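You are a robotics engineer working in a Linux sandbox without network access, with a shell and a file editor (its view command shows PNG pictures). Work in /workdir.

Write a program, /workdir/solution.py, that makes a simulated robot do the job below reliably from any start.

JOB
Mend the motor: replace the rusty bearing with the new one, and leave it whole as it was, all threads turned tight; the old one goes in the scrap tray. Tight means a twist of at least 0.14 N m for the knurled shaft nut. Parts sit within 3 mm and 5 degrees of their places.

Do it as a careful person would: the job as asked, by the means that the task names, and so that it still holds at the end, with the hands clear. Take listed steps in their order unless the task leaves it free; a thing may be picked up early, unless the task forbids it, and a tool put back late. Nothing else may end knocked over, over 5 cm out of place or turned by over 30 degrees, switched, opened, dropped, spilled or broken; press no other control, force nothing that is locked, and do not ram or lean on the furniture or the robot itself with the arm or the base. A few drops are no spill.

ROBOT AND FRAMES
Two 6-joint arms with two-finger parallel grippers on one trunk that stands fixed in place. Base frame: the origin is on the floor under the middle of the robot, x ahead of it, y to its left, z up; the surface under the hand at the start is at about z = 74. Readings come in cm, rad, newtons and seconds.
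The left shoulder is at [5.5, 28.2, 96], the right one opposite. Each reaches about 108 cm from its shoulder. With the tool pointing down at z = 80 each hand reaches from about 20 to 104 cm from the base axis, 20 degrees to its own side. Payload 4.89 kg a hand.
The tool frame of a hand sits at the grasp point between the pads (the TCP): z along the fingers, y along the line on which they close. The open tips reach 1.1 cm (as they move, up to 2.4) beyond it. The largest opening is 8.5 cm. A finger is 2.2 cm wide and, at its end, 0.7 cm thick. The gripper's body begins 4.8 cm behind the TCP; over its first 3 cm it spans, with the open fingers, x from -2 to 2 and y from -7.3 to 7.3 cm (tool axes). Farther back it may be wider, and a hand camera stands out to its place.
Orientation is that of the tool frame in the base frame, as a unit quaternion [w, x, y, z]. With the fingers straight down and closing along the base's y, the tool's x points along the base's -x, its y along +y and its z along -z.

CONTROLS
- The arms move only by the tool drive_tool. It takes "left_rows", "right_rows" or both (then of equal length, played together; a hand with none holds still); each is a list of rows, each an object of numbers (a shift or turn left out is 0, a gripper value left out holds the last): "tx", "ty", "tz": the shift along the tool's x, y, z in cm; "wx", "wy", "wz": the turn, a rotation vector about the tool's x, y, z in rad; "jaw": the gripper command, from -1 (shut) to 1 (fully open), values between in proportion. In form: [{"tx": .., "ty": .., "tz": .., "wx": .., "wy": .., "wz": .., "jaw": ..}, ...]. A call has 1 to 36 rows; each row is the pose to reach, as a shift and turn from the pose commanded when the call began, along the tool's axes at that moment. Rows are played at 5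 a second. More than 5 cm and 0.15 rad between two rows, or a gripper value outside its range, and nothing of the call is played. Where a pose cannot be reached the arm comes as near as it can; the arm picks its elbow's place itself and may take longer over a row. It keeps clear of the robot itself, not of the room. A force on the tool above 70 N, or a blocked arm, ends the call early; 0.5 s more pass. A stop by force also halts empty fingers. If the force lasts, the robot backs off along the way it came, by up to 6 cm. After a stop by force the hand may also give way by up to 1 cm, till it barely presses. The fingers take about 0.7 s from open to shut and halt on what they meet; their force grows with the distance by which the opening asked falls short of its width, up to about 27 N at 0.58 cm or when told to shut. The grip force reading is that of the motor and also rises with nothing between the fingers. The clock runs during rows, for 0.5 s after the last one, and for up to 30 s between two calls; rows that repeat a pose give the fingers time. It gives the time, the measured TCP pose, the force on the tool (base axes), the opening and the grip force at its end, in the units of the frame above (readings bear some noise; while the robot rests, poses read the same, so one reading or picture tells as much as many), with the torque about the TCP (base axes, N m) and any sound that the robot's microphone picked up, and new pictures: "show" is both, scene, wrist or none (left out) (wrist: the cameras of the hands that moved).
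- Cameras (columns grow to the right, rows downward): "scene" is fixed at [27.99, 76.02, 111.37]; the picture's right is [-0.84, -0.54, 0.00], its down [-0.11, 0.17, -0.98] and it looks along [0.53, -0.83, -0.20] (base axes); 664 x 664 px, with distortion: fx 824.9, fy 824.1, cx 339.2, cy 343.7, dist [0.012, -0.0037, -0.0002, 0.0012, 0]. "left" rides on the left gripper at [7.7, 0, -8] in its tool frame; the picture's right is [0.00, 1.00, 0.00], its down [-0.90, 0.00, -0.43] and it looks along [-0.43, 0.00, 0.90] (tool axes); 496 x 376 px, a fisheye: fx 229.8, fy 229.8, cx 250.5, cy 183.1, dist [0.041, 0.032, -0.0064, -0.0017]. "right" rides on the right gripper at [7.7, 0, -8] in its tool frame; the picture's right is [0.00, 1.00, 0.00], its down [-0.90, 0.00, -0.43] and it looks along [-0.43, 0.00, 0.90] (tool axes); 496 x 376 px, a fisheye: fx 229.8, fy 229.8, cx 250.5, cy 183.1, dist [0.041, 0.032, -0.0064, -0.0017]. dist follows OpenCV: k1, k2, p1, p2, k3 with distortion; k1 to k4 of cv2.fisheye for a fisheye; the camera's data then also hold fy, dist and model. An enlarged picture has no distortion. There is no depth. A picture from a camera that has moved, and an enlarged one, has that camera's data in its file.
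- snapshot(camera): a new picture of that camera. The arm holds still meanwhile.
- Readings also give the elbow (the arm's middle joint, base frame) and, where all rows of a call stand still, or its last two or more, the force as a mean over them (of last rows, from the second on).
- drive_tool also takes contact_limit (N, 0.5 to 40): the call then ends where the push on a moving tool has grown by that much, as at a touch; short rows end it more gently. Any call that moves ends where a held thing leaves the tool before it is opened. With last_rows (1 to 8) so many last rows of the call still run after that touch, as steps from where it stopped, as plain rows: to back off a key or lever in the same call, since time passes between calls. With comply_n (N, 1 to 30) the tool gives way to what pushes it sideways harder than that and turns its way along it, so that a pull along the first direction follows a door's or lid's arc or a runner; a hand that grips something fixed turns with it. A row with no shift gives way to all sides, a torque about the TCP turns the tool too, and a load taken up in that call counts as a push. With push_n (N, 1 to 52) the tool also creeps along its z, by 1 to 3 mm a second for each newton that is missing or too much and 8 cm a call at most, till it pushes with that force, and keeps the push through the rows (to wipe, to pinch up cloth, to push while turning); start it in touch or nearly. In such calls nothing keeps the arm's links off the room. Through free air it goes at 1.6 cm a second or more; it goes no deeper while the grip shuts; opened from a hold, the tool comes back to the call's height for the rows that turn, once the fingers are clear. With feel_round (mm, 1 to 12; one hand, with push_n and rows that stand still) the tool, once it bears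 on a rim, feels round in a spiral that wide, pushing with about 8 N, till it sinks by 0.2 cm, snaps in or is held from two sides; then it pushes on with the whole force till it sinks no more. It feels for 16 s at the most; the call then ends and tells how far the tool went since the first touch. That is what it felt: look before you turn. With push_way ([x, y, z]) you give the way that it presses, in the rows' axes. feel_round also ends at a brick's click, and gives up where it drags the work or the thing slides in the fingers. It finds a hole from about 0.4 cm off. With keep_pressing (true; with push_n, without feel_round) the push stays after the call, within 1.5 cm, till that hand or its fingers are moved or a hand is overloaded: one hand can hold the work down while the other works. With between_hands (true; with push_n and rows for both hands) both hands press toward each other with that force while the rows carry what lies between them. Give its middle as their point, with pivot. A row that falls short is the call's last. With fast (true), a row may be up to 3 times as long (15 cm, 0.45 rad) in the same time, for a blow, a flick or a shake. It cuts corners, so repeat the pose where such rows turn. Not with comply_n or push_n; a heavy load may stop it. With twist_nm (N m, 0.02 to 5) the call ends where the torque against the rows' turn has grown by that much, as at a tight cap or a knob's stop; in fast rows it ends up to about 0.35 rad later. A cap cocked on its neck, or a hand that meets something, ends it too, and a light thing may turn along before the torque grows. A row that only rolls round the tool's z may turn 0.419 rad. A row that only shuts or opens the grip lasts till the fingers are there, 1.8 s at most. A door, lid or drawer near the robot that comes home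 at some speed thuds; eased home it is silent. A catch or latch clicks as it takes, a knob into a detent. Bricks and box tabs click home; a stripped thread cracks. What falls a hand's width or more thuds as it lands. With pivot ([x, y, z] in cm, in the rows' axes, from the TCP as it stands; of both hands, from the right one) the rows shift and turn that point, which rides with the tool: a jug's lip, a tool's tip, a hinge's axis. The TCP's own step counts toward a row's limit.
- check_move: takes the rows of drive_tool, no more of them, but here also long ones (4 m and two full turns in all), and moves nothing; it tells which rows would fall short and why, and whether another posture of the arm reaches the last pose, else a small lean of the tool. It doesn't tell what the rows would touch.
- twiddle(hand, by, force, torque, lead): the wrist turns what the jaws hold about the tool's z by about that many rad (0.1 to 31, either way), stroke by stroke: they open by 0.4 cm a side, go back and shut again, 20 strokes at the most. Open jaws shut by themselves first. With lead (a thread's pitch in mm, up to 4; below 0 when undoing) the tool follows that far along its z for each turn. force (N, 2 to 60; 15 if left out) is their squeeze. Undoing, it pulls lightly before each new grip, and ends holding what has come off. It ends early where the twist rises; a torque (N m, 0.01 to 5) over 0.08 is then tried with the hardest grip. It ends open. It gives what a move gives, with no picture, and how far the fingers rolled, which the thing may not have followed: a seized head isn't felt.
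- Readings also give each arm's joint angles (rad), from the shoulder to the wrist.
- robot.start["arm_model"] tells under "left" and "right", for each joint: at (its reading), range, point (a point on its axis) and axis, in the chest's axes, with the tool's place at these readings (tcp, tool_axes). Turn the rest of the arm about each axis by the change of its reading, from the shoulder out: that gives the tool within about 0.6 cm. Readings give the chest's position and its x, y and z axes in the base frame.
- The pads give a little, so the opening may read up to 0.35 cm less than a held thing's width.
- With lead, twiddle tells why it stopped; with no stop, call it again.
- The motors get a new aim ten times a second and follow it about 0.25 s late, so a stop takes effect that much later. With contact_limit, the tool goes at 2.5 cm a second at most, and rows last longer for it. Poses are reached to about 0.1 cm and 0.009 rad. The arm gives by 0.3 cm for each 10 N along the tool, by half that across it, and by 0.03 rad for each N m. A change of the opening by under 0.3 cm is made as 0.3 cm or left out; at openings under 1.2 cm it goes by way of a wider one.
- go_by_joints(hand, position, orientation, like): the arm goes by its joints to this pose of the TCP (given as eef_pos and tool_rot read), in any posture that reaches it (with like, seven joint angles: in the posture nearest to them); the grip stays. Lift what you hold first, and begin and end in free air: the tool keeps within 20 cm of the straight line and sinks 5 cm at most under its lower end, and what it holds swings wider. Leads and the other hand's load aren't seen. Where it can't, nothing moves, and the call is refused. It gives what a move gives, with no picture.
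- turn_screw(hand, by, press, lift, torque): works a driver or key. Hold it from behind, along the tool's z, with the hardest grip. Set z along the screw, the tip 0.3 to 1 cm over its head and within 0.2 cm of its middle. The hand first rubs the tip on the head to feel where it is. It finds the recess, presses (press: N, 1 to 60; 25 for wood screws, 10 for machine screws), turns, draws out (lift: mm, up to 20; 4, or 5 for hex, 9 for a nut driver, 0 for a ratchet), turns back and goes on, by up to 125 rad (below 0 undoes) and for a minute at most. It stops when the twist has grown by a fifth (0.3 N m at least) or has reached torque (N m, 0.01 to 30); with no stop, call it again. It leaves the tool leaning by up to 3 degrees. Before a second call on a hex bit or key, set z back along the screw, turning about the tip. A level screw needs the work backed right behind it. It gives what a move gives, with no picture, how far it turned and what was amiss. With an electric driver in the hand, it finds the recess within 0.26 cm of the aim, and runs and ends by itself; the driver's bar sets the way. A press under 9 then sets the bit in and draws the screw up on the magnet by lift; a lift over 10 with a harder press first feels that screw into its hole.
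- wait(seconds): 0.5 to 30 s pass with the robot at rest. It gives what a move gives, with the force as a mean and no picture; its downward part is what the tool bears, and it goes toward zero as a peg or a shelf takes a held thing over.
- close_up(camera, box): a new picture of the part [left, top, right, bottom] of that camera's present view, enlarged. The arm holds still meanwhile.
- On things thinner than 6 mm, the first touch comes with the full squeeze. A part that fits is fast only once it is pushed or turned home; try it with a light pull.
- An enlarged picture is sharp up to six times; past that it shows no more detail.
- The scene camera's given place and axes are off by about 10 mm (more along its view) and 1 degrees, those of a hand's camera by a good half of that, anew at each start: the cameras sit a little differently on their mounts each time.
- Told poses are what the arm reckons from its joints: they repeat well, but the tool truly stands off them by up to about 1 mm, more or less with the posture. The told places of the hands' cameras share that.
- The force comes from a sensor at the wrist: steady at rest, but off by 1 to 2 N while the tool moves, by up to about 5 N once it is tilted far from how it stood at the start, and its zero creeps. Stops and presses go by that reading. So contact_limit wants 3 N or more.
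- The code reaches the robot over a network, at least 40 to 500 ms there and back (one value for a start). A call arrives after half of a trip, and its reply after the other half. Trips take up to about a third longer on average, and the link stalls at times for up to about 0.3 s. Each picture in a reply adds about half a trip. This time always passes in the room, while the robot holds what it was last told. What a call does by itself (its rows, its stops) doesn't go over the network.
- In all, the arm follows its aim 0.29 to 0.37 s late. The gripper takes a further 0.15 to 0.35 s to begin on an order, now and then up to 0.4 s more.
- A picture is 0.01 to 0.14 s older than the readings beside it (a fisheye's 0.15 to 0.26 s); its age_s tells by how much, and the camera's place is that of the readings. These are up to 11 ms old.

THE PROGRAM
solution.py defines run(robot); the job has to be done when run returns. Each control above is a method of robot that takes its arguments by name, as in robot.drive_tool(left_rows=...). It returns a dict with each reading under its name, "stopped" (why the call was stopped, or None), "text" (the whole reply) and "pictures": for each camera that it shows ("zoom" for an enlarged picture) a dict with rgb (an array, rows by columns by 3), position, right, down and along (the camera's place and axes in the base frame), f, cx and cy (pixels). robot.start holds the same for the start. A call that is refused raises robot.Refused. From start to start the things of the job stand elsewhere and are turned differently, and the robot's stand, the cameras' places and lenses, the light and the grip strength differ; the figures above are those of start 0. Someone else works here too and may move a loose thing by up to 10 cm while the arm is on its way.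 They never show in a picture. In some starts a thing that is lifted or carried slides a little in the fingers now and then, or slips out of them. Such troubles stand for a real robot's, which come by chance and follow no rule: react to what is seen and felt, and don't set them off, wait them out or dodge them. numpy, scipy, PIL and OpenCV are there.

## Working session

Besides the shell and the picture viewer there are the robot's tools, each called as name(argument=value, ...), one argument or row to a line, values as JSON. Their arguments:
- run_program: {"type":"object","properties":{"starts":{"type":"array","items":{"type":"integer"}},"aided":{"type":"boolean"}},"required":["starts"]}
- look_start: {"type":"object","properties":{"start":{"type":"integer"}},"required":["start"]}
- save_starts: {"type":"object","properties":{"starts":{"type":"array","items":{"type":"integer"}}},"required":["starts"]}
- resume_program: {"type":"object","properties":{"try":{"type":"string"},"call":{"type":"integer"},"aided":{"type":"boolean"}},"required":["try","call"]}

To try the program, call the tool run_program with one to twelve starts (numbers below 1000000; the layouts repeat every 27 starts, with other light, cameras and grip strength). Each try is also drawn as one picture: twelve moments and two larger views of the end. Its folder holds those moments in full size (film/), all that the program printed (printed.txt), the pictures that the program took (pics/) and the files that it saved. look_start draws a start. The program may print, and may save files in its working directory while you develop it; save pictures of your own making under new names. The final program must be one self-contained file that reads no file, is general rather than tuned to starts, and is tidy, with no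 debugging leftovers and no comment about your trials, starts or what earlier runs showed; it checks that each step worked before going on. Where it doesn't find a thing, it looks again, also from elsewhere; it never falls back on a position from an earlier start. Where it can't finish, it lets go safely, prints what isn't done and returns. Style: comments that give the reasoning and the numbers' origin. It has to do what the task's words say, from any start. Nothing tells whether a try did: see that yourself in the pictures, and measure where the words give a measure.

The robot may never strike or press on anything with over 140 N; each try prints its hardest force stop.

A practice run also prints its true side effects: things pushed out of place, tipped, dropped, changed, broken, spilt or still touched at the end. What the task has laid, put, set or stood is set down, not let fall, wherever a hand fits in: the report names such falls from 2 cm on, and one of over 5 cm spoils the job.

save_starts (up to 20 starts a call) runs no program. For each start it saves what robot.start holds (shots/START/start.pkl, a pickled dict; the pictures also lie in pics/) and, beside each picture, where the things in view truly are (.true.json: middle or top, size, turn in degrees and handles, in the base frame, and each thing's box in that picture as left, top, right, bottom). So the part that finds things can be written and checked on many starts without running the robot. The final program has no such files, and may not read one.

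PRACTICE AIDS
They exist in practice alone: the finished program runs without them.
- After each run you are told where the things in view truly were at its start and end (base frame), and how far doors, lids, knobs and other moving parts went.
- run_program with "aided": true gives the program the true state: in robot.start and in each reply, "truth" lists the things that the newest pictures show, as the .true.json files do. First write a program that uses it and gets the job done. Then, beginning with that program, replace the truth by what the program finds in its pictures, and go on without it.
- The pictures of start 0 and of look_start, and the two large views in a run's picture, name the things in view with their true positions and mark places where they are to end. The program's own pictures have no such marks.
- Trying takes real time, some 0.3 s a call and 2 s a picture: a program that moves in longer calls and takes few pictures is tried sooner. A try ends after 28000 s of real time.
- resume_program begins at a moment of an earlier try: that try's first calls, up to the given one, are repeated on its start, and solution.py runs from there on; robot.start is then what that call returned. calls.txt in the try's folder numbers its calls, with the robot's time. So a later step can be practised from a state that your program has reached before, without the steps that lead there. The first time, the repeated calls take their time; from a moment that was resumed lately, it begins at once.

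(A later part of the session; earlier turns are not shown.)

run_program(
  starts=[0,5,9,12,17,26],
  aided=true,
)

```text
start 0: the program ran to its end; ended at 463 s after 276 calls; force stops 0; side effects: none; picture: runs/012_start0/film.png
truly, at the start (base frame, cm): new bearing middle [73.2, 7.2, 74.5], turned -152.0 degrees; motor bell middle [75.5, 17.5, 80.0], turned -90.0 degrees; long propeller middle [75.5, 17.5, 82.4], turned -90.0 degrees; knurled shaft nut middle [75.5, 17.5, 83.7], turned -90.0 degrees; spinner cap middle [75.5, 17.5, 85.6], turned -90.0 degrees; mend scrap top [75.5, -12.5, 74.4], turned -90.0 degrees; round cell middle [59.5, -36.5, 78.1], turned 90.0 degrees; round cell middle [64.5, -36.5, 78.1], turned 90.0 degrees; scrap tray middle [75.5, -12.5, 75.4], turned -90.0 degrees; round cell middle [59.5, -41.5, 78.1], turned 90.0 degrees; motor leaflet middle [90.4, 17.4, 88.2], turned -90.0 degrees; round cell middle [64.5, -41.5, 78.1], turned 90.0 degrees; round cell middle [59.5, -46.5, 78.1], turned 90.0 degrees; cell holder middle [62.0, -44.0, 75.1], turned -90.0 degrees; round cell middle [64.5, -46.5, 78.1], turned 90.0 degrees
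truly, at the end (base frame, cm): motor bell middle [75.5, 17.5, 80.0], turned -91.0 degrees; long propeller middle [75.5, 17.4, 82.4], turned -90.0 degrees; knurled shaft nut middle [75.5, 17.5, 83.7], turned -113.0 degrees; spinner cap middle [75.5, 17.5, 85.6], turned -90.0 degrees; rusty bearing middle [66.5, 22.5, 74.5], turned -91.0 degrees; mend scrap top [75.5, -12.5, 74.4], turned -90.0 degrees; motor leaflet middle [90.4, 17.4, 88.2], turned -90.0 degrees; round cell middle [59.5, -36.5, 78.1], turned 90.0 degrees; round cell middle [64.5, -36.5, 78.1], turned 90.0 degrees; round cell middle [59.5, -41.5, 78.1], turned 90.0 degrees; round cell middle [64.5, -41.5, 78.1], turned 90.0 degrees; round cell middle [59.5, -46.5, 78.1], turned 90.0 degrees; round cell middle [64.5, -46.5, 78.1], turned 90.0 degrees; cell holder middle [62.0, -44.0, 75.1], turned -90.0 degrees; round cell middle [59.5, -51.5, 78.1], turned 90.0 degrees; round cell middle [64.5, -51.5, 78.1], turned 90.0 degrees
76 gf=27.0 
[436.6] l roll p=[75.49 17.5  85.79] e=[-0.01  0.   -0.06] er=[0.002 0.006 0.008] f=[-0.1  0.6 -0.9] tz=0.25 w=2.76 gf=26.9 
[437.6] l roll p=[75.5  17.5  85.79] e=[ 0.    0.   -0.06] er=[-0.     0.004  0.012] f=[-0.1 -0.5 -0.1] tz=0.21 w=2.76 gf=26.6 
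[438.7] l roll p=[75.49 17.51 85.79] e=[-0.01  0.01 -0.06] er=[0.001 0.006 0.019] f=[-0.3 -0.4 -0.3] tz=0.49 w=2.8 gf=26.8 
[440.1] l grip p=[75.49 17.5  85.79] e=[-0.01  0.   -0.06] er=[0.002 0.005 0.002] f=[ 0.2 -0.2 -1.2] tz=0.01 w=4.2 gf=0.0 
[441.6] l go p=[75.51 17.5  90.01] e=[0.01 0.   0.01] er=[0.002 0.004 0.002] f=[ 0.   0.3 -1.5] tz=-0.01 w=4.2 gf=0.1 
[443.3] l go p=[75.52 17.5  90.01] e=[0.02 0.   0.01] er=[-0.002  0.002  0.   ] f=[-0.2  0.2 -0.6] tz=0.0 w=4.2 gf=0.1 
[445.4] l go p=[68.61 30.51 89.02] e=[0.01 0.01 0.02] er=[-0.002  0.002  0.   ] f=[ 0.4 -0.9 -0.6] tz=0.0 w=4.2 gf=0.0 
[447.1] l go p=[68.6  30.51 82.04] e=[0.   0.01 0.04] er=[-0.002  0.004  0.   ] f=[-0.5  0.2 -1. ] tz=0.0 w=4.2 gf=0.1 
[449.0] l go p=[68.58 30.52 76.61] e=[-0.02  0.02  0.06] er=[-0.002  0.004  0.   ] f=[-0.2 -0.3 -0.2] tz=0.0 w=4.2 gf=0.1 
[450.7] l grip p=[68.58 30.52 76.58] e=[-0.02  0.02  0.03] er=[-0.002  0.002  0.   ] f=[-0.5  0.2 -0.7] tz=0.01 w=2.2 gf=26.8 
[452.3] l go p=[68.58 30.52 88.9 ] e=[-0.02  0.02  0.05] er=[-0.002  0.004  0.   ] f=[-0.1 -0.5 -2. ] tz=0.0 w=2.2 gf=26.7 
[454.2] l go p=[75.5  17.47 88.86] e=[ 0.   -0.03  0.01] er=[-0.002  0.002  0.   ] f=[-0.3  0.8 -0.5] tz=0.0 w=2.2 gf=26.8 
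   INHAND cap on [ 0.    0.03 -0.01] -90.0 1
   off [0.06473026 0.0120737  0.        ]
[455.7] l go p=[75.54 17.5  88.26] e=[-0.02 -0.01  0.01] er=[-0.002  0.002  0.   ] f=[-0.1  0.3 -0.4] tz=0.01 w=2.2 gf=26.8 
[459.0] l feel p=[75.48 17.47 86.97] e=[0. 0. 0.] er=[0. 0. 0.] f=[-1.4  0.   0.6] tz=0.01 w=2.2 gf=27.1 stopped in row 4 (left hand): it sank and bears again, or is held from two sides; the commanded pose is now the measured one
      the left tool went since the first touch: [-0.04, -0.01, -0.11] | heard: snap
   seat error -0.08000000000000096
   INHAND cap seated [0.02 0.03 0.08] -90.0 0
[460.8] l grip p=[75.49 17.47 86.97] e=[0.01 0.   0.  ] er=[0. 0. 0.] f=[-0.9 -0.4 -0.5] tz=0.02 w=3.72 gf=0.0 
[462.2] l go p=[75.62 17.53 89.94] e=[ 0.12  0.03 -0.06] er=[ 0.002 -0.004 -0.002] f=[-0.5  0.4 -1. ] tz=-0.01 w=3.72 gf=0.0 
   DONE cap {'name': 'spinner cap', 'centre': [75.5, 17.5, 85.6], 'size': [2.2, 2.2, 2.3], 'yaw': -90.0, 'tilt': 0, 'foot_top_z': [84.5, 86.8]}
real 536.795583486557

start 5: the program ran to its end; ended at 505 s after 270 calls; force stops 0; side effects: none; picture: runs/012_start5/film.png
truly, at the start (base frame, cm): new bearing middle [90.0, 9.2, 74.5], turned -20.0 degrees; motor bell middle [85.5, 22.5, 80.0], turned -90.0 degrees; long propeller middle [85.5, 22.5, 82.4], turned -90.0 degrees; knurled shaft nut middle [85.5, 22.5, 83.7], turned -90.0 degrees; spinner cap middle [85.5, 22.5, 85.6], turned -90.0 degrees; mend scrap top [85.5, -7.5, 74.4], turned -90.0 degrees; round cell middle [69.5, -31.5, 78.1], turned 90.0 degrees; round cell middle [74.5, -31.5, 78.1], turned 90.0 degrees; round cell middle [69.5, -36.5, 78.1], turned 90.0 degrees
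truly, at the end (base frame, cm): new bearing middle [90.0, 9.2, 74.5], turned -20.0 degrees; motor bell middle [85.5, 22.5, 80.0], turned -89.0 degrees; long propeller middle [85.5, 22.5, 82.4], turned -84.0 degrees; knurled shaft nut middle [85.5, 22.5, 83.7], turned -114.0 degrees; spinner cap middle [85.5, 22.5, 85.6], turned -90.0 degrees; mend scrap top [85.5, -7.5, 74.4], turned -90.0 degrees; motor leaflet middle [105.5, 21.1, 88.2], turned -89.0 degrees; round cell middle [69.5, -36.5, 78.1], turned 90.0 degrees; round cell middle [69.5, -31.5, 78.1], turned 90.0 degrees; round cell middle [69.5, -41.5, 78.1], turned 90.0 degrees; round cell middle [69.5, -46.5, 78.1], turned 90.0 degrees; round cell middle [74.5, -36.5, 78.1], turned 90.0 degrees; round cell middle [74.5, -31.5, 78.1], turned 90.0 degrees; round cell middle [74.5, -41.5, 78.1], turned 90.0 degrees; cell holder middle [72.0, -39.0, 75.1], turned -90.0 degrees; round cell middle [74.5, -46.5, 78.1], turned 90.0 degrees
473.4] l roll p=[85.51 22.5  85.84] e=[ 0.01  0.   -0.01] er=[0.001 0.002 0.002] f=[ 0.1 -0.4  0.1] tz=0.01 w=2.8 gf=35.6 
[475.2] l roll p=[85.51 22.49 85.84] e=[ 0.01 -0.01 -0.01] er=[0.001 0.002 0.01 ] f=[-0.5  0.1  0. ] tz=0.24 w=2.76 gf=36.1 
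[476.4] l roll p=[85.51 22.49 85.85] e=[ 0.01 -0.01  0.  ] er=[0.002 0.004 0.013] f=[-0.4 -0.1 -0.1] tz=0.49 w=2.8 gf=35.3 
[478.9] l grip p=[85.53 22.49 85.84] e=[ 0.03 -0.01 -0.01] er=[0.001 0.002 0.001] f=[-0.1  0.   0.1] tz=0.0 w=4.2 gf=0.0 
[480.4] l go p=[85.55 22.49 89.96] e=[ 0.05 -0.01 -0.04] er=[0.001 0.002 0.001] f=[ 0.2  0.3 -0.4] tz=-0.01 w=4.2 gf=0.1 
[482.2] l go p=[85.54 22.48 89.94] e=[ 0.04 -0.02 -0.06] er=[ 0.     0.002 -0.002] f=[ 0.2  0.  -0.3] tz=0.0 w=4.2 gf=0.1 
[484.6] l go p=[78.52 35.54 88.96] e=[ 0.02  0.04 -0.04] er=[ 0.     0.002 -0.004] f=[-0.2 -0.6 -0.1] tz=0.01 w=4.2 gf=0.1 
[486.6] l go p=[78.52 35.52 81.97] e=[ 0.02  0.02 -0.03] er=[ 0.     0.002 -0.004] f=[0.2 0.1 0.2] tz=0.03 w=4.2 gf=0.1 
[488.9] l go p=[78.56 35.53 76.47] e=[ 0.06  0.03 -0.08] er=[ 0.     0.004 -0.004] f=[ 0.  -0.1  0. ] tz=0.01 w=4.2 gf=0.0 
[491.1] l grip p=[78.55 35.53 76.51] e=[ 0.05  0.03 -0.04] er=[ 0.     0.002 -0.004] f=[ 0.1 -0.3  0.3] tz=0.02 w=2.2 gf=35.6 
[492.9] l go p=[78.49 35.52 88.81] e=[-0.01  0.02 -0.04] er=[ 0.     0.002 -0.004] f=[ 0.1  0.  -0.3] tz=-0.01 w=2.2 gf=36.2 
[494.9] l go p=[85.54 22.49 88.78] e=[ 0.04 -0.01 -0.07] er=[ 0.     0.002 -0.004] f=[ 0.2  0.5 -0.1] tz=-0.01 w=2.2 gf=36.0 
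   INHAND cap on [-0.04  0.01  0.07] -90.0 2
   off [-0.02569992  0.01123296  0.        ]
[496.7] l go p=[85.55 22.51 88.21] e=[ 0.08 -0.   -0.04] er=[ 0.     0.002 -0.004] f=[ 0.2 -0.1  0.1] tz=0.0 w=2.2 gf=36.1 
[501.2] l feel p=[85.5  22.5  86.86] e=[0. 0. 0.] er=[0. 0. 0.] f=[-0.3  0.2  3.2] tz=-0.01 w=2.2 gf=35.9 stopped in row 4 (left hand): it sank and bears again, or is held from two sides; the commanded pose is now the measured one
      the left tool went since the first touch: [-0.01, -0.01, -0.11] | heard: snap
   seat error -0.1900000000000004
   INHAND cap seated [0.   0.   0.19] -90.0 0
[503.3] l grip p=[85.52 22.51 86.8 ] e=[ 0.02  0.01 -0.06] er=[0. 0. 0.] f=[-0.1 -0.1  0.1] tz=0.0 w=3.68 gf=0.0 
[504.8] l go p=[85.52 22.5  89.94] e=[ 0.02  0.   -0.06] er=[0.    0.004 0.004] f=[ 0.   0.6 -0.8] tz=-0.02 w=3.68 gf=0.1 
   DONE cap {'name': 'spinner cap', 'centre': [85.5, 22.5, 85.6], 'size': [2.2, 2.2, 2.3], 'yaw': -90.0, 'tilt': 0, 'foot_top_z': [84.5, 86.8]}
real 586.3860304355621

start 9: the program ran to its end; ended at 468 s after 273 calls; force stops 0; side effects: none; picture: runs/012_start9/film.png
truly, at the start (base frame, cm): new bearing middle [77.5, 6.6, 74.5], turned 63.0 degrees; motor bell middle [90.5, 17.5, 80.0], turned -90.0 degrees; long propeller middle [90.5, 17.5, 82.4], turned -90.0 degrees; knurled shaft nut middle [90.5, 17.5, 83.7], turned -90.0 degrees; spinner cap middle [90.5, 17.5, 85.6], turned -90.0 degrees; mend scrap top [90.5, -12.5, 74.4], turned -90.0 degrees
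truly, at the end (base frame, cm): motor bell middle [90.5, 17.4, 80.0], turned -92.0 degrees; long propeller middle [90.5, 17.5, 82.4], turned -90.0 degrees; knurled shaft nut middle [90.5, 17.5, 83.7], turned -114.0 degrees; spinner cap middle [90.5, 17.5, 85.6], turned -90.0 degrees; rusty bearing middle [81.5, 22.4, 74.5], turned -91.0 degrees; mend scrap top [90.5, -12.5, 74.4], turned -90.0 degrees; motor leaflet middle [108.6, 16.9, 88.2], turned -85.0 degrees; round cell middle [74.5, -36.5, 78.1], turned 90.0 degrees; round cell middle [74.5, -41.5, 78.1], turned 90.0 degrees; round cell middle [74.5, -46.5, 78.1], turned 90.0 degrees; scrap tray middle [90.5, -12.5, 75.4], turned -90.0 degrees; round cell middle [79.5, -36.5, 78.1], turned 90.0 degrees; round cell middle [79.5, -41.5, 78.1], turned 90.0 degrees; round cell middle [74.5, -51.5, 78.1], turned 90.0 degrees; round cell middle [79.5, -46.5, 78.1], turned 90.0 degrees; cell holder middle [77.0, -44.0, 75.1], turned -90.0 degrees
.56 17.47 85.74] e=[ 0.06 -0.03 -0.11] er=[ 0.002 -0.001  0.01 ] f=[ 0.4  0.  -0.5] tz=0.19 w=2.76 gf=37.8 
[438.1] l roll p=[90.56 17.47 85.74] e=[ 0.06 -0.03 -0.11] er=[-0.001 -0.002  0.01 ] f=[ 0.1  0.1 -0.2] tz=0.2 w=2.76 gf=37.9 
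[439.1] l roll p=[90.55 17.47 85.74] e=[ 0.05 -0.03 -0.11] er=[-0.001 -0.002  0.017] f=[ 0.4 -0.5 -0.5] tz=0.45 w=2.79 gf=37.3 
[440.5] l grip p=[90.55 17.46 85.74] e=[ 0.05 -0.04 -0.11] er=[-0.003 -0.001 -0.001] f=[ 0.5 -0.1 -0.5] tz=-0.02 w=4.2 gf=0.1 
[441.9] l go p=[90.49 17.46 89.9 ] e=[-0.01 -0.04 -0.1 ] er=[-0.003 -0.001 -0.001] f=[ 0.6  0.5 -0.5] tz=-0.04 w=4.2 gf=0.0 
[443.5] l go p=[90.49 17.45 89.9 ] e=[-0.01 -0.05 -0.1 ] er=[ 0.002 -0.002  0.   ] f=[ 0.4  0.3 -0.6] tz=-0.04 w=4.2 gf=0.1 
[445.6] l go p=[83.46 30.44 88.9 ] e=[-0.04 -0.06 -0.1 ] er=[ 0.    -0.002  0.   ] f=[ 0.3  0.3 -0.6] tz=-0.02 w=4.2 gf=0.2 
[447.3] l go p=[83.51 30.4  81.9 ] e=[ 0.01 -0.1  -0.1 ] er=[ 0.002 -0.002  0.   ] f=[ 0.1  0.5 -0.2] tz=-0.03 w=4.2 gf=0.0 
[449.2] l go p=[83.5  30.4  76.45] e=[ 0.  -0.1 -0.1] er=[ 0.002 -0.002  0.   ] f=[0.5 0.1 0. ] tz=-0.02 w=4.2 gf=0.0 
[450.8] l grip p=[83.5  30.4  76.46] e=[ 0.   -0.1  -0.09] er=[ 0.002 -0.002  0.   ] f=[0.4 0.2 0.1] tz=-0.02 w=2.2 gf=37.7 
[452.4] l go p=[83.5  30.41 88.78] e=[ 0.   -0.09 -0.07] er=[ 0.002 -0.002  0.   ] f=[ 0.5  0.2 -0.8] tz=-0.03 w=2.2 gf=37.9 
[454.2] l go p=[90.54 17.43 88.72] e=[ 0.04 -0.07 -0.13] er=[ 0.002 -0.002  0.   ] f=[ 0.1  0.6 -0.1] tz=-0.03 w=2.2 gf=37.4 
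   INHAND cap on [-0.04 -0.03  0.13] -90.0 1
   off [-0.01535205 -0.00599544  0.        ]
[455.6] l go p=[90.5  17.46 88.14] e=[ 0.02 -0.03 -0.11] er=[ 0.002 -0.002  0.   ] f=[0.3 0.2 0.3] tz=-0.03 w=2.2 gf=37.8 
[464.4] l feel p=[90.47 17.51 86.85] e=[0. 0. 0.] er=[0. 0. 0.] f=[0.5 0.9 1.2] tz=0.0 w=2.2 gf=37.9 stopped in row 4 (left hand): it sank and bears again, or is held from two sides; the commanded pose is now the measured one
      the left tool went since the first touch: [-0.05, 0.05, -0.11] | heard: snap
   seat error -0.2000000000000055
   INHAND cap seated [ 0.03 -0.01  0.2 ] -90.0 0
[466.3] l grip p=[90.46 17.51 86.74] e=[-0.01  0.   -0.11] er=[0. 0. 0.] f=[ 0.4  0.3 -0.3] tz=-0.01 w=3.68 gf=0.1 
[467.7] l go p=[90.53 17.5  89.94] e=[ 0.03  0.   -0.06] er=[ 0.006 -0.002  0.002] f=[ 0.1  0.7 -0.4] tz=-0.04 w=3.68 gf=0.0 
   DONE cap {'name': 'spinner cap', 'centre': [90.5, 17.5, 85.6], 'size': [2.2, 2.2, 2.3], 'yaw': -90.0, 'tilt': 0, 'foot_top_z': [84.5, 86.8]}
real 603.3094553947449

start 12: the program ran to its end; ended at 528 s after 273 calls; force stops 0; side effects: none; picture: runs/012_start12/film.png
truly, at the start (base frame, cm): new bearing middle [80.2, 19.9, 74.5], turned 141.0 degrees; motor bell middle [85.5, 7.5, 80.0], turned -90.0 degrees; long propeller middle [85.5, 7.5, 82.4], turned -90.0 degrees; knurled shaft nut middle [85.5, 7.5, 83.7], turned -90.0 degrees; spinner cap middle [85.5, 7.5, 85.6], turned -90.0 degrees; mend scrap top [85.5, -22.5, 74.4], turned -90.0 degrees; round cell middle [69.5, -46.5, 78.1], turned 90.0 degrees; round cell middle [74.5, -46.5, 78.1], turned 90.0 degrees; round cell middle [69.5, -51.5, 78.1], turned 90.0 degrees
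truly, at the end (base frame, cm): motor bell middle [85.5, 7.5, 80.0], turned -91.0 degrees; long propeller middle [85.5, 7.5, 82.4], turned 38.0 degrees; knurled shaft nut middle [85.5, 7.5, 83.7], turned -113.0 degrees; spinner cap middle [90.4, 1.7, 75.0], turned -69.0 degrees; rusty bearing middle [76.5, 12.5, 74.5], turned -90.0 degrees; mend scrap top [85.5, -22.5, 74.4], turned -90.0 degrees; motor leaflet middle [102.5, -0.9, 88.2], turned -87.0 degrees; round cell middle [69.5, -46.5, 78.1], turned 90.0 degrees; round cell middle [74.5, -46.5, 78.1], turned 90.0 degrees; round cell middle [69.5, -51.5, 78.1], turned 90.0 degrees; scrap tray middle [85.5, -22.5, 75.4], turned -90.0 degrees; round cell middle [74.5, -51.5, 78.1], turned 90.0 degrees; round cell middle [69.5, -56.5, 78.1], turned 90.0 degrees; cell holder middle [72.0, -54.0, 75.1], turned -90.0 degrees; round cell middle [74.5, -56.5, 78.1], turned 90.0 degrees; round cell middle [69.5, -61.5, 78.1], turned 90.0 degrees
=0.25 w=3.0 gf=34.7 
[480.8] l roll p=[85.53  7.48 85.79] e=[ 0.03 -0.02 -0.06] er=[ 0.001 -0.002  0.012] f=[ 0.3 -0.2 -0.3] tz=0.21 w=2.96 gf=34.5 
[482.0] l roll p=[85.48  7.52 85.79] e=[-0.02  0.02 -0.06] er=[0.001 0.004 0.008] f=[-0.3 -0.2  0.5] tz=0.1 w=2.96 gf=34.3 
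[483.1] l roll p=[85.48  7.52 85.81] e=[-0.02  0.02 -0.04] er=[0.002 0.006 0.001] f=[0.1 0.  0.2] tz=0.07 w=2.93 gf=34.8 
[484.9] l roll p=[85.5   7.51 85.84] e=[ 0.    0.01 -0.01] er=[0.002 0.005 0.019] f=[-0.5 -0.2 -0.1] tz=0.49 w=2.79 gf=34.7 
[487.2] l grip p=[85.49  7.51 85.83] e=[-0.01  0.01 -0.02] er=[0.002 0.005 0.001] f=[-0.8  0.4 -0.5] tz=0.01 w=4.2 gf=0.2 
[488.8] l go p=[85.47  7.5  89.93] e=[-0.03  0.   -0.07] er=[0.002 0.005 0.001] f=[-0.4  0.  -0.1] tz=0.0 w=4.2 gf=0.0 
[490.6] l go p=[85.48  7.47 90.05] e=[-0.02 -0.03  0.05] er=[0.002 0.002 0.002] f=[-0.6  0.3 -0.2] tz=0.0 w=4.2 gf=0.1 
[493.3] l go p=[77.06 21.29 89.03] e=[-0.04 -0.01  0.03] er=[0. 0. 0.] f=[-0.5  0.1 -0.2] tz=0.01 w=4.2 gf=0.0 
[495.4] l go p=[76.99 21.31 82.03] e=[-0.11  0.01  0.03] er=[0.002 0.002 0.   ] f=[-0.1  0.2  0.6] tz=0.0 w=4.2 gf=0.1 
[497.7] l go p=[77.   21.27 76.56] e=[-0.1  -0.03  0.01] er=[0.002 0.002 0.   ] f=[-1.1 -0.4  0.1] tz=0.02 w=4.2 gf=0.2 
[499.5] l grip p=[77.   21.26 76.58] e=[-0.1  -0.04  0.03] er=[0.002 0.002 0.   ] f=[-0.8 -0.6  0.8] tz=0.02 w=2.43 gf=34.3 
[501.2] l go p=[77.02 21.26 88.88] e=[-0.08 -0.04  0.03] er=[0.002 0.002 0.   ] f=[ 0.1  0.1 -0.2] tz=0.0 w=2.43 gf=34.5 
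[503.4] l go p=[85.42  7.5  88.74] e=[-0.08  0.   -0.11] er=[0.002 0.002 0.   ] f=[-0.2  0.   0.2] tz=0.02 w=2.43 gf=34.7 
   INHAND cap on [-0.12  0.2  -0.09] -109.0 81
   off [-0.05222567  0.07530557  0.        ]
[505.3] l go p=[85.45  7.61 88.18] e=[ 0.    0.03 -0.07] er=[0.002 0.002 0.   ] f=[-0.6  0.2  0.2] tz=0.01 w=2.43 gf=34.6 
[523.0] l feel p=[85.77  6.89 87.29] e=[0. 0. 0.] er=[0. 0. 0.] f=[10.2 -2.5  9.6] tz=-0.03 w=2.13 gf=34.9 
      the left tool went since the first touch: [0.29, -0.7, -0.53]
   seat error 0.24000000000000643
   INHAND cap seated [ 0.13  0.01 -0.24] -88.0 75
[525.6] l grip p=[85.74  6.89 87.34] e=[-0.03  0.    0.05] er=[ 0.002 -0.     0.   ] f=[-0.2  0.9 -0.1] tz=0.01 w=3.69 gf=0.1 
[527.1] l go p=[85.16  7.53 89.32] e=[-0.34  0.03 -0.68] er=[ 0.     0.016 -0.002] f=[-0.2 -0.3  0.2] tz=0.0 w=3.69 gf=0.1 
   DONE cap {'name': 'spinner cap', 'centre': [90.4, 1.7, 75.0], 'size': [2.2, 2.2, 2.3], 'yaw': -69.0, 'tilt': 104, 'foot_top_z': [73.3, 76.8]}
real 630.3821401596069

start 17: the program ran to its end; ended at 554 s after 302 calls; force stops 1, the hardest at 70 N; side effects: none; picture: runs/012_start17/film.png
truly, at the start (base frame, cm): new bearing middle [65.7, -4.6, 74.5], turned 113.0 degrees; motor bell middle [80.5, 7.5, 80.0], turned -90.0 degrees; long propeller middle [80.5, 7.5, 82.4], turned -90.0 degrees; knurled shaft nut middle [80.5, 7.5, 83.7], turned -90.0 degrees; spinner cap middle [80.5, 7.5, 85.6], turned -90.0 degrees; mend scrap top [80.5, -22.5, 74.4], turned -90.0 degrees; round cell middle [64.5, -46.5, 78.1], turned 90.0 degrees; round cell middle [69.5, -46.5, 78.1], turned 90.0 degrees; round cell middle [64.5, -51.5, 78.1], turned 90.0 degrees; round cell middle [69.5, -51.5, 78.1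], turned 90.0 degrees; scrap tray middle [80.5, -22.5, 75.4], turned -90.0 degrees; round cell middle [64.5, -56.5, 78.1], turned 90.0 degrees; cell holder middle [67.0, -54.0, 75.1], turned -90.0 degrees; round cell middle [69.5, -56.5, 78.1], turned 90.0 degrees; motor leaflet middle [98.0, 8.3, 88.2], turned -84.0 degrees; spare tape roll middle [89.5, 59.5, 76.4], turned -90.0 degrees
truly, at the end (base frame, cm): motor bell middle [80.5, 7.5, 81.0], turned -135.0 degrees; long propeller middle [80.5, 7.6, 83.4], turned 76.0 degrees; knurled shaft nut middle [80.5, 7.5, 84.7], turned 126.0 degrees; spinner cap middle [73.5, 20.5, 75.1], turned -90.0 degrees; mend scrap top [80.5, -22.5, 74.4], turned -90.0 degrees; motor leaflet middle [98.0, 8.3, 88.2], turned -84.0 degrees; scrap tray middle [80.5, -22.5, 75.4], turned -90.0 degrees; round cell middle [64.5, -46.5, 78.1], turned 90.0 degrees; round cell middle [69.5, -46.5, 78.1], turned 90.0 degrees; round cell middle [64.5, -51.5, 78.1], turned 90.0 degrees; round cell middle [69.5, -51.5, 78.1], turned 90.0 degrees; round cell middle [64.5, -56.5, 78.1], turned 90.0 degrees; round cell middle [69.5, -56.5, 78.1], turned 90.0 degrees; cell holder middle [67.0, -54.0, 75.1], turned -90.0 degrees; round cell middle [64.5, -61.5, 78.1], turned 90.0 degrees; round cell middle [69.5, -61.5, 78.1], turned 90.0 degrees
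e shoulder); short by 3.5 cm and 0.0 rad) | stops so far: 1, the hardest at 70 N
[525.1] l go p=[82.52 -5.7  81.44] e=[  9.02 -26.2   -0.56] er=[-0.009 -0.105  2.891] f=[ 0.3  0.1 -0.8] tz=0.0 w=4.23 gf=0.0 
      stops so far: 1, the hardest at 70 N
[527.4] l go p=[82.59 -5.44 76.41] e=[  9.09 -25.94  -0.14] er=[-0.006 -0.093  2.892] f=[-3.7 -0.2  7.7] tz=-0.05 w=4.3 gf=1.3 
      stops so far: 1, the hardest at 70 N
[529.8] l grip p=[82.51 -5.63 76.46] e=[  9.01 -26.13  -0.09] er=[-0.015 -0.093  2.895] f=[-2.3 -4.3  8.7] tz=-0.01 w=0.0 gf=27.1 
      stops so far: 1, the hardest at 70 N
[531.6] l go p=[82.47 -6.22 88.28] e=[  8.97 -26.72  -0.57] er=[-0.015 -0.102  2.897] f=[ 0.   0.6 -0.6] tz=0.01 w=0.0 gf=27.5 
      stops so far: 1, the hardest at 70 N
[534.1] l go p=[82.42 -6.2  88.38] e=[  8.92 -26.7   -0.62] er=[-0.012 -0.102  2.897] f=[-0.3  0.3 -0.4] tz=-0.01 w=4.23 gf=0.0 
      stops so far: 1, the hardest at 70 N
[536.4] l go p=[82.5  -5.7  81.35] e=[  9.   -26.2   -0.65] er=[-0.012 -0.102  2.897] f=[ 0.1 -0.4 -0.5] tz=0.01 w=4.23 gf=0.1 
      stops so far: 1, the hardest at 70 N
[538.7] l go p=[82.58 -5.45 76.42] e=[  9.08 -25.95  -0.13] er=[-0.012 -0.093  2.895] f=[-3.6  0.4  7.2] tz=-0.03 w=4.27 gf=1.4 
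      stops so far: 1, the hardest at 70 N
[540.5] l grip p=[82.6  -5.62 76.49] e=[  9.1  -26.12  -0.06] er=[-0.015 -0.099  2.891] f=[-1.  -5.   6.9] tz=0.0 w=0.0 gf=27.7 
      stops so far: 1, the hardest at 70 N
[542.3] l go p=[82.49 -6.23 88.23] e=[  8.99 -26.73  -0.62] er=[-0.015 -0.105  2.891] f=[ 0.5 -0.2 -1.4] tz=0.0 w=0.0 gf=27.3 
      stops so far: 1, the hardest at 70 N
[544.9] l go p=[82.43 -6.27 88.41] e=[  8.93 -26.77  -0.59] er=[-0.015 -0.105  2.891] f=[ 0.4 -0.3 -0.7] tz=0.0 w=4.2 gf=0.1 
      stops so far: 1, the hardest at 70 N
[547.0] l go p=[82.54 -5.69 81.43] e=[  9.04 -26.19  -0.57] er=[-0.012 -0.105  2.893] f=[ 0.4  0.3 -1.2] tz=0.01 w=4.2 gf=0.0 
      stops so far: 1, the hardest at 70 N
[549.3] l go p=[82.57 -5.44 76.41] e=[  9.07 -25.94  -0.14] er=[-0.012 -0.099  2.891] f=[-3.7 -0.2  8. ] tz=-0.06 w=4.23 gf=1.6 
      stops so far: 1, the hardest at 70 N
[551.7] l grip p=[82.59 -5.57 76.46] e=[  9.09 -26.07  -0.09] er=[-0.015 -0.099  2.893] f=[-2.4 -3.9  8.5] tz=0.0 w=0.0 gf=27.2 
      stops so far: 1, the hardest at 70 N
[553.5] l go p=[82.47 -6.22 88.22] e=[  8.97 -26.72  -0.63] er=[-0.015 -0.105  2.891] f=[ 0.4  0.3 -0.7] tz=0.0 w=0.0 gf=27.5 
      stops so far: 1, the hardest at 70 N
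real 909.5687825679779

start 26: the program ran to its end; ended at 536 s after 312 calls; force stops 0; side effects: mend cap on the floor; picture: runs/012_start26/film.png
truly, at the start (base frame, cm): new bearing middle [63.0, -3.3, 74.5], turned 103.0 degrees; motor bell middle [75.5, 2.5, 80.0], turned -90.0 degrees; long propeller middle [75.5, 2.5, 82.4], turned -90.0 degrees; knurled shaft nut middle [75.5, 2.5, 83.7], turned -90.0 degrees; spinner cap middle [75.5, 2.5, 85.6], turned -90.0 degrees; mend scrap top [75.5, -27.5, 74.4], turned -90.0 degrees; scrap tray middle [75.5, -27.5, 75.4], turned -90.0 degrees; round cell middle [64.5, -51.5, 78.1], turned 90.0 degrees; round cell middle [59.5, -51.5, 78.1], turned 90.0 degrees; round cell middle [64.5, -56.5, 78.1], turned 90.0 degrees; round cell middle [59.5, -56.5, 78.1], turned 90.0 degrees; motor leaflet middle [89.4, 8.9, 88.2], turned -86.0 degrees; round cell middle [64.5, -61.5, 78.1], turned 90.0 degrees; round cell middle [59.5, -61.5, 78.1], turned 90.0 degrees; cell holder middle [62.0, -59.0, 75.1], turned -90.0 degrees; link frame middle [75.5, -59.0, 74.8], turned -90.0 degrees
truly, at the end (base frame, cm): new bearing middle [75.5, 2.6, 80.7], turned -143.0 degrees; motor bell middle [75.5, 2.6, 83.0], turned -62.0 degrees; long propeller middle [79.9, -3.4, 74.9], turned 80.0 degrees; knurled shaft nut middle [67.4, -1.1, 74.7], turned -40.0 degrees; rusty bearing middle [66.5, 7.5, 74.5], turned -113.0 degrees; mend scrap top [75.5, -27.5, 74.4], turned -90.0 degrees; scrap tray middle [75.5, -27.5, 75.4], turned -90.0 degrees; motor leaflet middle [89.4, 8.9, 88.2], turned -86.0 degrees; round cell middle [59.5, -51.5, 78.1], turned 90.0 degrees; round cell middle [64.5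, -51.5, 78.1], turned 90.0 degrees; round cell middle [59.5, -56.5, 78.1], turned 90.0 degrees; round cell middle [64.5, -56.5, 78.1], turned 90.0 degrees; round cell middle [59.5, -61.5, 78.1], turned 90.0 degrees; round cell middle [64.5, -61.5, 78.1], turned 90.0 degrees; cell holder middle [62.0, -59.0, 75.1], turned -90.0 degrees; round cell middle [59.5, -66.5, 78.1], turned 90.0 degrees
32 gf=0.1 
      left hand out of reach, approached as far as the arm can: row 5 (row 5: joint 6 at its end (1 is at the shoulder); short by 0.1 cm and 0.105 rad)
   MOVED bell [75.4, 2.5, 83.0] -119.0 -> [75.5, 2.4, 86.6] -58.0 179
   MOVED prop [73.8, 2.3, 85.3] -93.0 -> [79.9, -3.4, 74.9] 80.0 10
[508.2] l go p=[ 76.7  -14.99  89.5 ] e=[ 12.1  -47.59   0.5 ] er=[0.003 0.009 2.875] f=[-0.2  0.5 -0.1] tz=0.0 w=4.2 gf=0.0 
      left hand out of reach, approached as far as the arm can: row 5 (row 5: joint 3 at its end (1 is at the shoulder); short by 0.5 cm and 0.0 rad)
   MOVED bell [75.5, 2.4, 86.6] -58.0 -> [75.5, 2.6, 83.0] -62.0 180
[511.0] l go p=[ 76.75 -14.98  82.47] e=[ 12.15 -47.58   0.47] er=[0.003 0.015 2.875] f=[-0.1  0.2  0.3] tz=0.01 w=4.2 gf=0.1 
[513.1] l go p=[ 76.78 -15.04  77.01] e=[ 12.18 -47.64   0.46] er=[0.003 0.012 2.875] f=[-0.8 -0.1  0.5] tz=0.02 w=4.2 gf=0.0 
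[515.4] l grip p=[ 76.79 -15.04  77.03] e=[ 12.19 -47.64   0.48] er=[0.003 0.015 2.875] f=[-0.7  0.   0.5] tz=0.01 w=0.0 gf=24.6 
[517.1] l go p=[ 76.75 -15.01  89.37] e=[ 12.15 -47.61   0.52] er=[-0.003  0.012  2.875] f=[-0.4 -0.1 -0.2] tz=-0.01 w=0.0 gf=25.5 
[518.8] l go p=[ 76.72 -14.99  89.42] e=[ 12.12 -47.59   0.42] er=[-0.006  0.009  2.875] f=[-0.1  0.1 -0.5] tz=-0.01 w=4.15 gf=0.1 
[520.6] l go p=[ 76.74 -15.02  82.48] e=[ 12.14 -47.62   0.48] er=[-0.006  0.009  2.875] f=[-0.3  0.4  0.4] tz=0.01 w=4.15 gf=0.0 
[522.7] l go p=[ 76.72 -15.08  77.04] e=[ 12.12 -47.68   0.49] er=[-0.006  0.009  2.875] f=[-0.6  0.   0.3] tz=0.01 w=4.15 gf=0.0 
[524.4] l grip p=[ 76.74 -15.06  77.02] e=[ 12.14 -47.66   0.47] er=[-0.006  0.009  2.875] f=[-0.5  0.4  0.5] tz=0.01 w=0.0 gf=22.6 
[526.1] l go p=[ 76.74 -14.96  89.25] e=[ 12.14 -47.56   0.4 ] er=[-0.006  0.009  2.875] f=[-0.6 -0.1  0.1] tz=0.0 w=0.0 gf=22.2 
[528.4] l go p=[ 76.73 -14.97  89.41] e=[ 12.13 -47.57   0.41] er=[-0.006  0.009  2.875] f=[-0.4  0.3  0.3] tz=-0.01 w=4.25 gf=0.2 
[530.3] l go p=[ 76.78 -15.01  82.46] e=[ 12.18 -47.61   0.46] er=[-0.006  0.009  2.875] f=[-0.2  0.1  0.3] tz=0.0 w=4.25 gf=0.1 
[532.3] l go p=[ 76.74 -15.08  77.08] e=[ 12.14 -47.68   0.53] er=[-0.006  0.009  2.875] f=[ 0.  -0.2  0.7] tz=0.01 w=4.25 gf=0.1 
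[534.0] l grip p=[ 76.75 -15.05  77.04] e=[ 12.15 -47.65   0.49] er=[-0.006  0.009  2.875] f=[-0.4 -0.3  0.7] tz=0.01 w=0.0 gf=24.6 
[536.0] l go p=[ 76.73 -14.99  89.3 ] e=[ 12.13 -47.59   0.45] er=[-0.006  0.009  2.875] f=[-0.2  0.3 -0.1] tz=-0.01 w=0.0 gf=24.7 
real 708.1256120204926
```

```bash
cd /workdir; for d in runs/01[2-7]*; do echo == $d; grep -E "MOVED|INHAND|seat error|real|reach|Error|Refused|leav|left the|thud" $d/printed.txt | cut -c1-150; done
```

```text
== runs/012_start0
   INHAND cap off [-0.02  0.   -0.02] -90.0 0
   INHAND cap low [ 0.05  0.01 -0.02] -90.0 0
   INHAND nut off [ 0.03  0.03 -0.02] 0.0 0
   INHAND nut low [ 0.05  0.04 -0.06] -113.0 0
   INHAND prop off [-0.01  0.    0.04] -88.0 0
   INHAND prop low [-0.02  0.01  0.04] -88.0 0
   INHAND bell off [ 0.02 -0.02 -0.07] -91.0 0
   INHAND bell low [ 0.01 -0.01  0.  ] -91.0 0
   INHAND old off [-0.02  0.01  0.  ] -91.0 1
   INHAND old low [-0.04  0.03  0.  ] -91.0 1
   INHAND new on [ 0.03  0.   -0.07] -152.0 0
   seat error 0.04000000000000359
   INHAND new seated [ 0.01 -0.04 -0.04] -159.0 0
   INHAND bell on [-0.01 -0.03  0.06] -91.0 0
   seat error -0.01000000000000778
   INHAND bell seated [0.   0.05 0.01] -91.0 0
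   INHAND prop on [-0.04 -0.01  0.02] -88.0 0
   seat error -0.08000000000000407
   INHAND prop seated [-0.01  0.03  0.08] -88.0 0
   INHAND nut on [ 0.08  0.05 -0.08] -112.0 2
   seat error 0.7600000000000025
   INHAND nut seated [0.07 0.   0.04] -112.0 0
   INHAND cap on [ 0.    0.03 -0.01] -90.0 1
   seat error -0.08000000000000096
   INHAND cap seated [0.02 0.03 0.08] -90.0 0
real 536.795583486557
== runs/012_start12
   INHAND cap off [ 0.01  0.02 -0.01] -90.0 0
   INHAND cap low [-0.08 -0.01 -0.15] -91.0 9
   INHAND nut off [ 0.02  0.02 -0.24] 0.0 0
   INHAND nut low [-0.01 -0.05  0.11] -112.0 0
   INHAND prop off [-0.01  0.01 -0.01] -88.0 0
   INHAND prop low [0.02 0.   0.05] -84.0 0
   INHAND bell off [ 0.04  0.03 -0.09] -90.0 0
   INHAND bell low [-0.01 -0.03 -0.08] -90.0 0
   INHAND old off [ 0.    0.05 -0.03] -90.0 0
   INHAND old low [ 0.01  0.04 -0.03] -90.0 0
   INHAND new on [ 0.04  0.03 -0.02] 141.0 0
   seat error 0.04000000000000359
   INHAND new seated [-0.02 -0.04 -0.04] 141.0 0
   INHAND bell on [-0.05  0.06 -0.02] -90.0 0
   seat error 0.019999999999993356
   INHAND bell seated [-0.05 -0.02 -0.02] -90.0 0
   INHAND prop on [ 0.06 -0.03  0.09] -84.0 0
   seat error -0.13000000000000123
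   INHAND prop seated [ 0.08 -0.03  0.13] -84.0 0
   INHAND nut on [-0.05  0.07 -0.15] -112.0 1
   seat error 0.9099999999999939
   INHAND nut seated [-0.03 -0.01 -0.11] -112.0 0
   INHAND cap on [-0.12  0.2  -0.09] -109.0 81
   seat error 0.24000000000000643
   INHAND cap seated [ 0.13  0.01 -0.24] -88.0 75
real 630.3821401596069
== runs/012_start17
   INHAND cap off [-0.02 -0.03 -0.1 ] -90.0 0
   INHAND cap low [-0.05  0.   -0.07] -90.0 0
   INHAND nut off [ 0.   -0.01  0.02] 0.0 0
   INHAND nut low [-0.08 -0.02  0.31] -112.0 0
   INHAND prop off [-0.02  0.    0.16] -87.0 0
   INHAND prop low [-0.06 -0.02  0.08] -87.0 0
   INHAND bell off [ 0.02  0.02 -0.1 ] -91.0 0
   INHAND bell low [ 0.09  0.   -0.03] -91.0 0
[220.7] l go p=[80.51  7.51 84.29] e=[0. 0. 0.] er=[0. 0. 0.] f=[-0.7  0.1 -1.1] tz=-0.02 w=0.8 gf=33.8 stopped in row 5 (left hand): the held thing l
   INHAND old off [-0.01 -0.01 -1.54] -91.0 0
[224.4] l go p=[73.15 11.62 78.38] e=[0. 0. 0.] er=[0. 0. 0.] f=[ 0.3 -0.8 -0.8] tz=0.0 w=0.0 gf=27.3 stopped in row 4 (left hand): the held thing lef
   INHAND old low [ 7.35 -4.12  4.37] -91.0 0
   INHAND new on [ 0.05 -0.05  0.  ] 112.0 0
   seat error 1.0599999999999996
   INHAND new seated [ 0.11 -0.01 -0.06] 112.0 0
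   INHAND bell on [-0.05  0.02  0.1 ] -91.0 0
   seat error 0.9999999999999973
   INHAND bell seated [-0.02  0.02  0.  ] -91.0 0
   INHAND prop on [ 0.01  0.   -0.05] -87.0 0
   seat error 1.0099999999999993
   INHAND prop seated [ 0.01  0.05 -0.11] -87.0 1
   INHAND nut on [-0.19 -0.02 -0.33] -112.0 1
   seat error 1.2799999999999985
   INHAND nut seated [-0.14  0.01 -0.28] -113.0 1
      left hand out of reach, approached as far as the arm can: row 3 (row 3: joint 6 at its end (1 is at the shoulder); short by 0.1 cm and 0.052 rad
      left hand out of reach, approached as far as the arm can: row 2 (row 2: joint 6 at its end (1 is at the shoulder); short by 0.2 cm and 0.087 rad
      left hand out of reach, approached as far as the arm can: row 2 (row 2: joint 6 at its end (1 is at the shoulder); short by 0.2 cm and 0.087 rad
      left hand out of reach, approached as far as the arm can: row 2 (row 2: joint 6 at its end (1 is at the shoulder); short by 0.2 cm and 0.087 rad
      left hand out of reach, approached as far as the arm can: row 2 (row 2: joint 6 at its end (1 is at the shoulder); short by 0.2 cm and 0.087 rad
      left hand out of reach, approached as far as the arm can: row 2 (row 2: joint 6 at its end (1 is at the shoulder); short by 0.2 cm and 0.087 rad
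      left hand out of reach, approached as far as the arm can: row 2 (row 2: joint 6 at its end (1 is at the shoulder); short by 0.2 cm and 0.087 rad
      left hand out of reach, approached as far as the arm can: row 2 (row 2: joint 6 at its end (1 is at the shoulder); short by 0.2 cm and 0.087 rad
      left hand out of reach, approached as far as the arm can: row 2 (row 2: joint 6 at its end (1 is at the shoulder); short by 0.2 cm and 0.087 rad
      left hand out of reach, approached as far as the arm can: row 2 (row 2: joint 6 at its end (1 is at the shoulder); short by 0.2 cm and 0.087 rad
      left hand out of reach, approached as far as the arm can: row 2 (row 2: joint 6 at its end (1 is at the shoulder); short by 0.2 cm and 0.087 rad
      left hand out of reach, approached as far as the arm can: row 1 (row 1: joint 6 at its end (1 is at the shoulder); short by 0.1 cm and 0.349 rad
      left hand out of reach, approached as far as the arm can: row 4 (row 4: joint 3 at its end (1 is at the shoulder); short by 3.5 cm and 0.0 rad) 
real 909.5687825679779
== runs/012_start26
   INHAND cap off [-0.01  0.04 -0.04] -90.0 0
   INHAND cap low [ 0.02  0.02 -0.03] -90.0 0
   INHAND nut off [ 0.02  0.01 -0.01] 0.0 0
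   INHAND nut low [0.02 0.04 0.07] -112.0 0
   INHAND prop off [0.03 0.05 0.02] -87.0 0
   INHAND prop low [-0.02  0.06  0.04] -87.0 0
   INHAND bell off [ 0.06  0.   -1.79] -92.0 0
[196.8] l go p=[71.4  12.05 89.54] e=[0. 0. 0.] er=[0. 0. 0.] f=[-0.3 -0.8 -0.1] tz=0.01 w=0.0 gf=24.3 stopped in row 3 (left hand): the held thing le
   INHAND bell low [ 10.23 -19.32   5.39] -154.0 69
   MOVED bell [76.7, 4.2, 83.7] -154.0 -> [70.9, 13.5, 76.7] 163.0 90
   MOVED cap [68.5, 15.5, 75.1] -90.0 -> [68.0, 15.6, 75.1] -91.0 0
   INHAND old off [ 0.01  0.07 -0.07] -113.0 0
   INHAND old low [ 0.   -0.03 -0.02] -113.0 0
   INHAND new on [-0.12 -0.01  0.05] 103.0 0
   seat error -0.06999999999999584
   INHAND new seated [-0.01 -0.06  0.07] 113.0 0
   MOVED bell [70.9, 13.5, 76.7] 163.0 -> [70.8, 14.3, 89.3] -170.0 99
   MOVED cap [68.0, 15.6, 75.1] -91.0 -> [67.3, 15.6, 75.1] -94.0 0
      heard: thud, thud, thud
   MOVED bell [70.8, 14.3, 89.3] -170.0 -> [69.5, 17.8, 75.8] -116.0 180
   MOVED cap [67.3, 15.6, 75.1] -94.0 -> [56.5, 30.4, 1.6] 17.0 128
   MOVED cap [56.5, 30.4, 1.6] 17.0 -> [64.6, 32.1, 1.0] -86.0 104
   MOVED cap [64.6, 32.1, 1.0] -86.0 -> [64.6, 32.6, 1.0] -89.0 104
   INHAND bell on [-0.08  0.05  0.02] -116.0 180
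   seat error 2.9999999999999973
   INHAND bell seated [-0.01  0.01  0.  ] -116.0 180
   INHAND prop on [0.   0.04 0.01] -87.0 0
   seat error 2.8000000000000056
   INHAND prop seated [ 0.06  0.08 -0.  ] -87.0 0
   MOVED prop [75.4, 2.6, 85.3] -88.0 -> [74.0, 2.0, 85.4] -103.0 40
   INHAND nut on [-0.02  0.05  0.02] -112.0 1
   seat error 1.880000000000007
   MOVED prop [74.0, 2.0, 85.4] -103.0 -> [73.8, 2.3, 85.3] -93.0 27
   INHAND nut seated [-0.12 -0.03  0.02] -113.0 2
[341.6] l grip p=[75.45  2.46 86.61] e=[-0.05 -0.04  0.06] er=[-0.008  0.003  0.005] f=[ 1.2 -1.5  1.7] tz=0.0 w=1.87 gf=30.7 stopped in row 1 (left h
[361.3] l roll p=[75.53  2.49 86.95] e=[0. 0. 0.] er=[0. 0. 0.] f=[0.1 0.5 1.2] tz=0.01 w=4.2 gf=0.0 stopped in row 1 (left hand): the held thing left
      left hand out of reach, approached as far as the arm can: row 5 (row 5: joint 6 at its end (1 is at the shoulder); short by 0.2 cm and 0.419 rad
      heard: thud
      left hand out of reach, approached as far as the arm can: row 5 (row 5: joint 6 at its end (1 is at the shoulder); short by 0.1 cm and 0.105 rad
   MOVED bell [75.4, 2.5, 83.0] -119.0 -> [75.5, 2.4, 86.6] -58.0 179
   MOVED prop [73.8, 2.3, 85.3] -93.0 -> [79.9, -3.4, 74.9] 80.0 10
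      left hand out of reach, approached as far as the arm can: row 5 (row 5: joint 3 at its end (1 is at the shoulder); short by 0.5 cm and 0.0 rad)
   MOVED bell [75.5, 2.4, 86.6] -58.0 -> [75.5, 2.6, 83.0] -62.0 180
real 708.1256120204926
== runs/012_start5
   INHAND cap off [0.   0.03 0.04] -90.0 0
   INHAND cap low [ 0.02  0.03 -0.01] -90.0 0
   INHAND nut off [ 0.02  0.01 -0.03] 0.0 0
   INHAND nut low [-0.03 -0.02  0.19] -112.0 0
   INHAND prop off [ 0.   -0.08  0.08] -89.0 0
[175.1] l go p=[82.41 55.53 88.86] e=[0. 0. 0.] er=[0. 0. 0.] f=[ 0.2 -0.1 -0.3] tz=-0.02 w=0.0 gf=28.9 stopped in row 9 (left hand): the held thing l
      heard: thud
   INHAND prop low [-0.06  0.12 -0.96] -84.0 0
   INHAND bell off [-0.03 -0.05 -0.43] -89.0 0
   INHAND bell low [-0.07 -0.07 -0.43] -89.0 0
   INHAND old off [-0.02  0.03  0.01] -89.0 0
   INHAND old low [-0.05 -0.06  0.03] -89.0 0
out of reach
   INHAND old on [-0.11  0.05  0.05] -89.0 0
   seat error 0.04000000000000359
   INHAND old seated [-0.02 -0.01 -0.04] -89.0 0
   INHAND bell on [-0.09  0.01  0.03] -89.0 0
   seat error -0.09000000000000608
   INHAND bell seated [-0.02  0.    0.09] -89.0 0
   INHAND prop on [0.01 0.06 0.01] -84.0 0
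   seat error -0.0299999999999927
   INHAND prop seated [-0.03 -0.05  0.03] -84.0 0
   INHAND nut on [-0.03  0.03 -0.23] -113.0 1
   seat error 0.9300000000000042
   INHAND nut seated [ 0.    0.   -0.13] -113.0 0
   INHAND cap on [-0.04  0.01  0.07] -90.0 2
   seat error -0.1900000000000004
   INHAND cap seated [0.   0.   0.19] -90.0 0
real 586.3860304355621
== runs/012_start9
   INHAND cap off [-0.03 -0.01  0.01] -90.0 0
   INHAND cap low [-0.01  0.04 -0.08] -90.0 0
   INHAND nut off [ 0.   -0.1  -0.01] 0.0 0
   INHAND nut low [-0.06 -0.01 -0.01] -113.0 0
   INHAND prop off [0.03 0.02 0.05] -89.0 0
   INHAND prop low [ 0.01 -0.02  0.09] -89.0 0
   INHAND bell off [0.02 0.   0.03] -91.0 0
   INHAND bell low [ 0.01  0.   -0.01] -91.0 0
   INHAND old off [ 0.   -0.02 -0.04] -91.0 1
   INHAND old low [ 0.01 -0.03 -0.04] -91.0 1
   INHAND new on [ 0.04 -0.03 -0.11] 66.0 0
   seat error 0.05999999999999961
   INHAND new seated [ 0.   -0.04 -0.06] 66.0 0
   INHAND bell on [-0.06 -0.02  0.05] -91.0 0
   seat error -0.04000000000000892
   INHAND bell seated [-0.07  0.01  0.04] -91.0 0
   INHAND prop on [0.02 0.07 0.12] -89.0 0
   seat error -0.06999999999999895
   INHAND prop seated [-0.01  0.07  0.07] -88.0 1
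   INHAND nut on [-0.01 -0.02 -0.2 ] -113.0 1
   seat error 0.919999999999999
   INHAND nut seated [-0.03 -0.01 -0.12] -113.0 0
   INHAND cap on [-0.04 -0.03  0.13] -90.0 1
   seat error -0.2000000000000055
   INHAND cap seated [ 0.03 -0.01  0.2 ] -90.0 0
real 603.3094553947449
```

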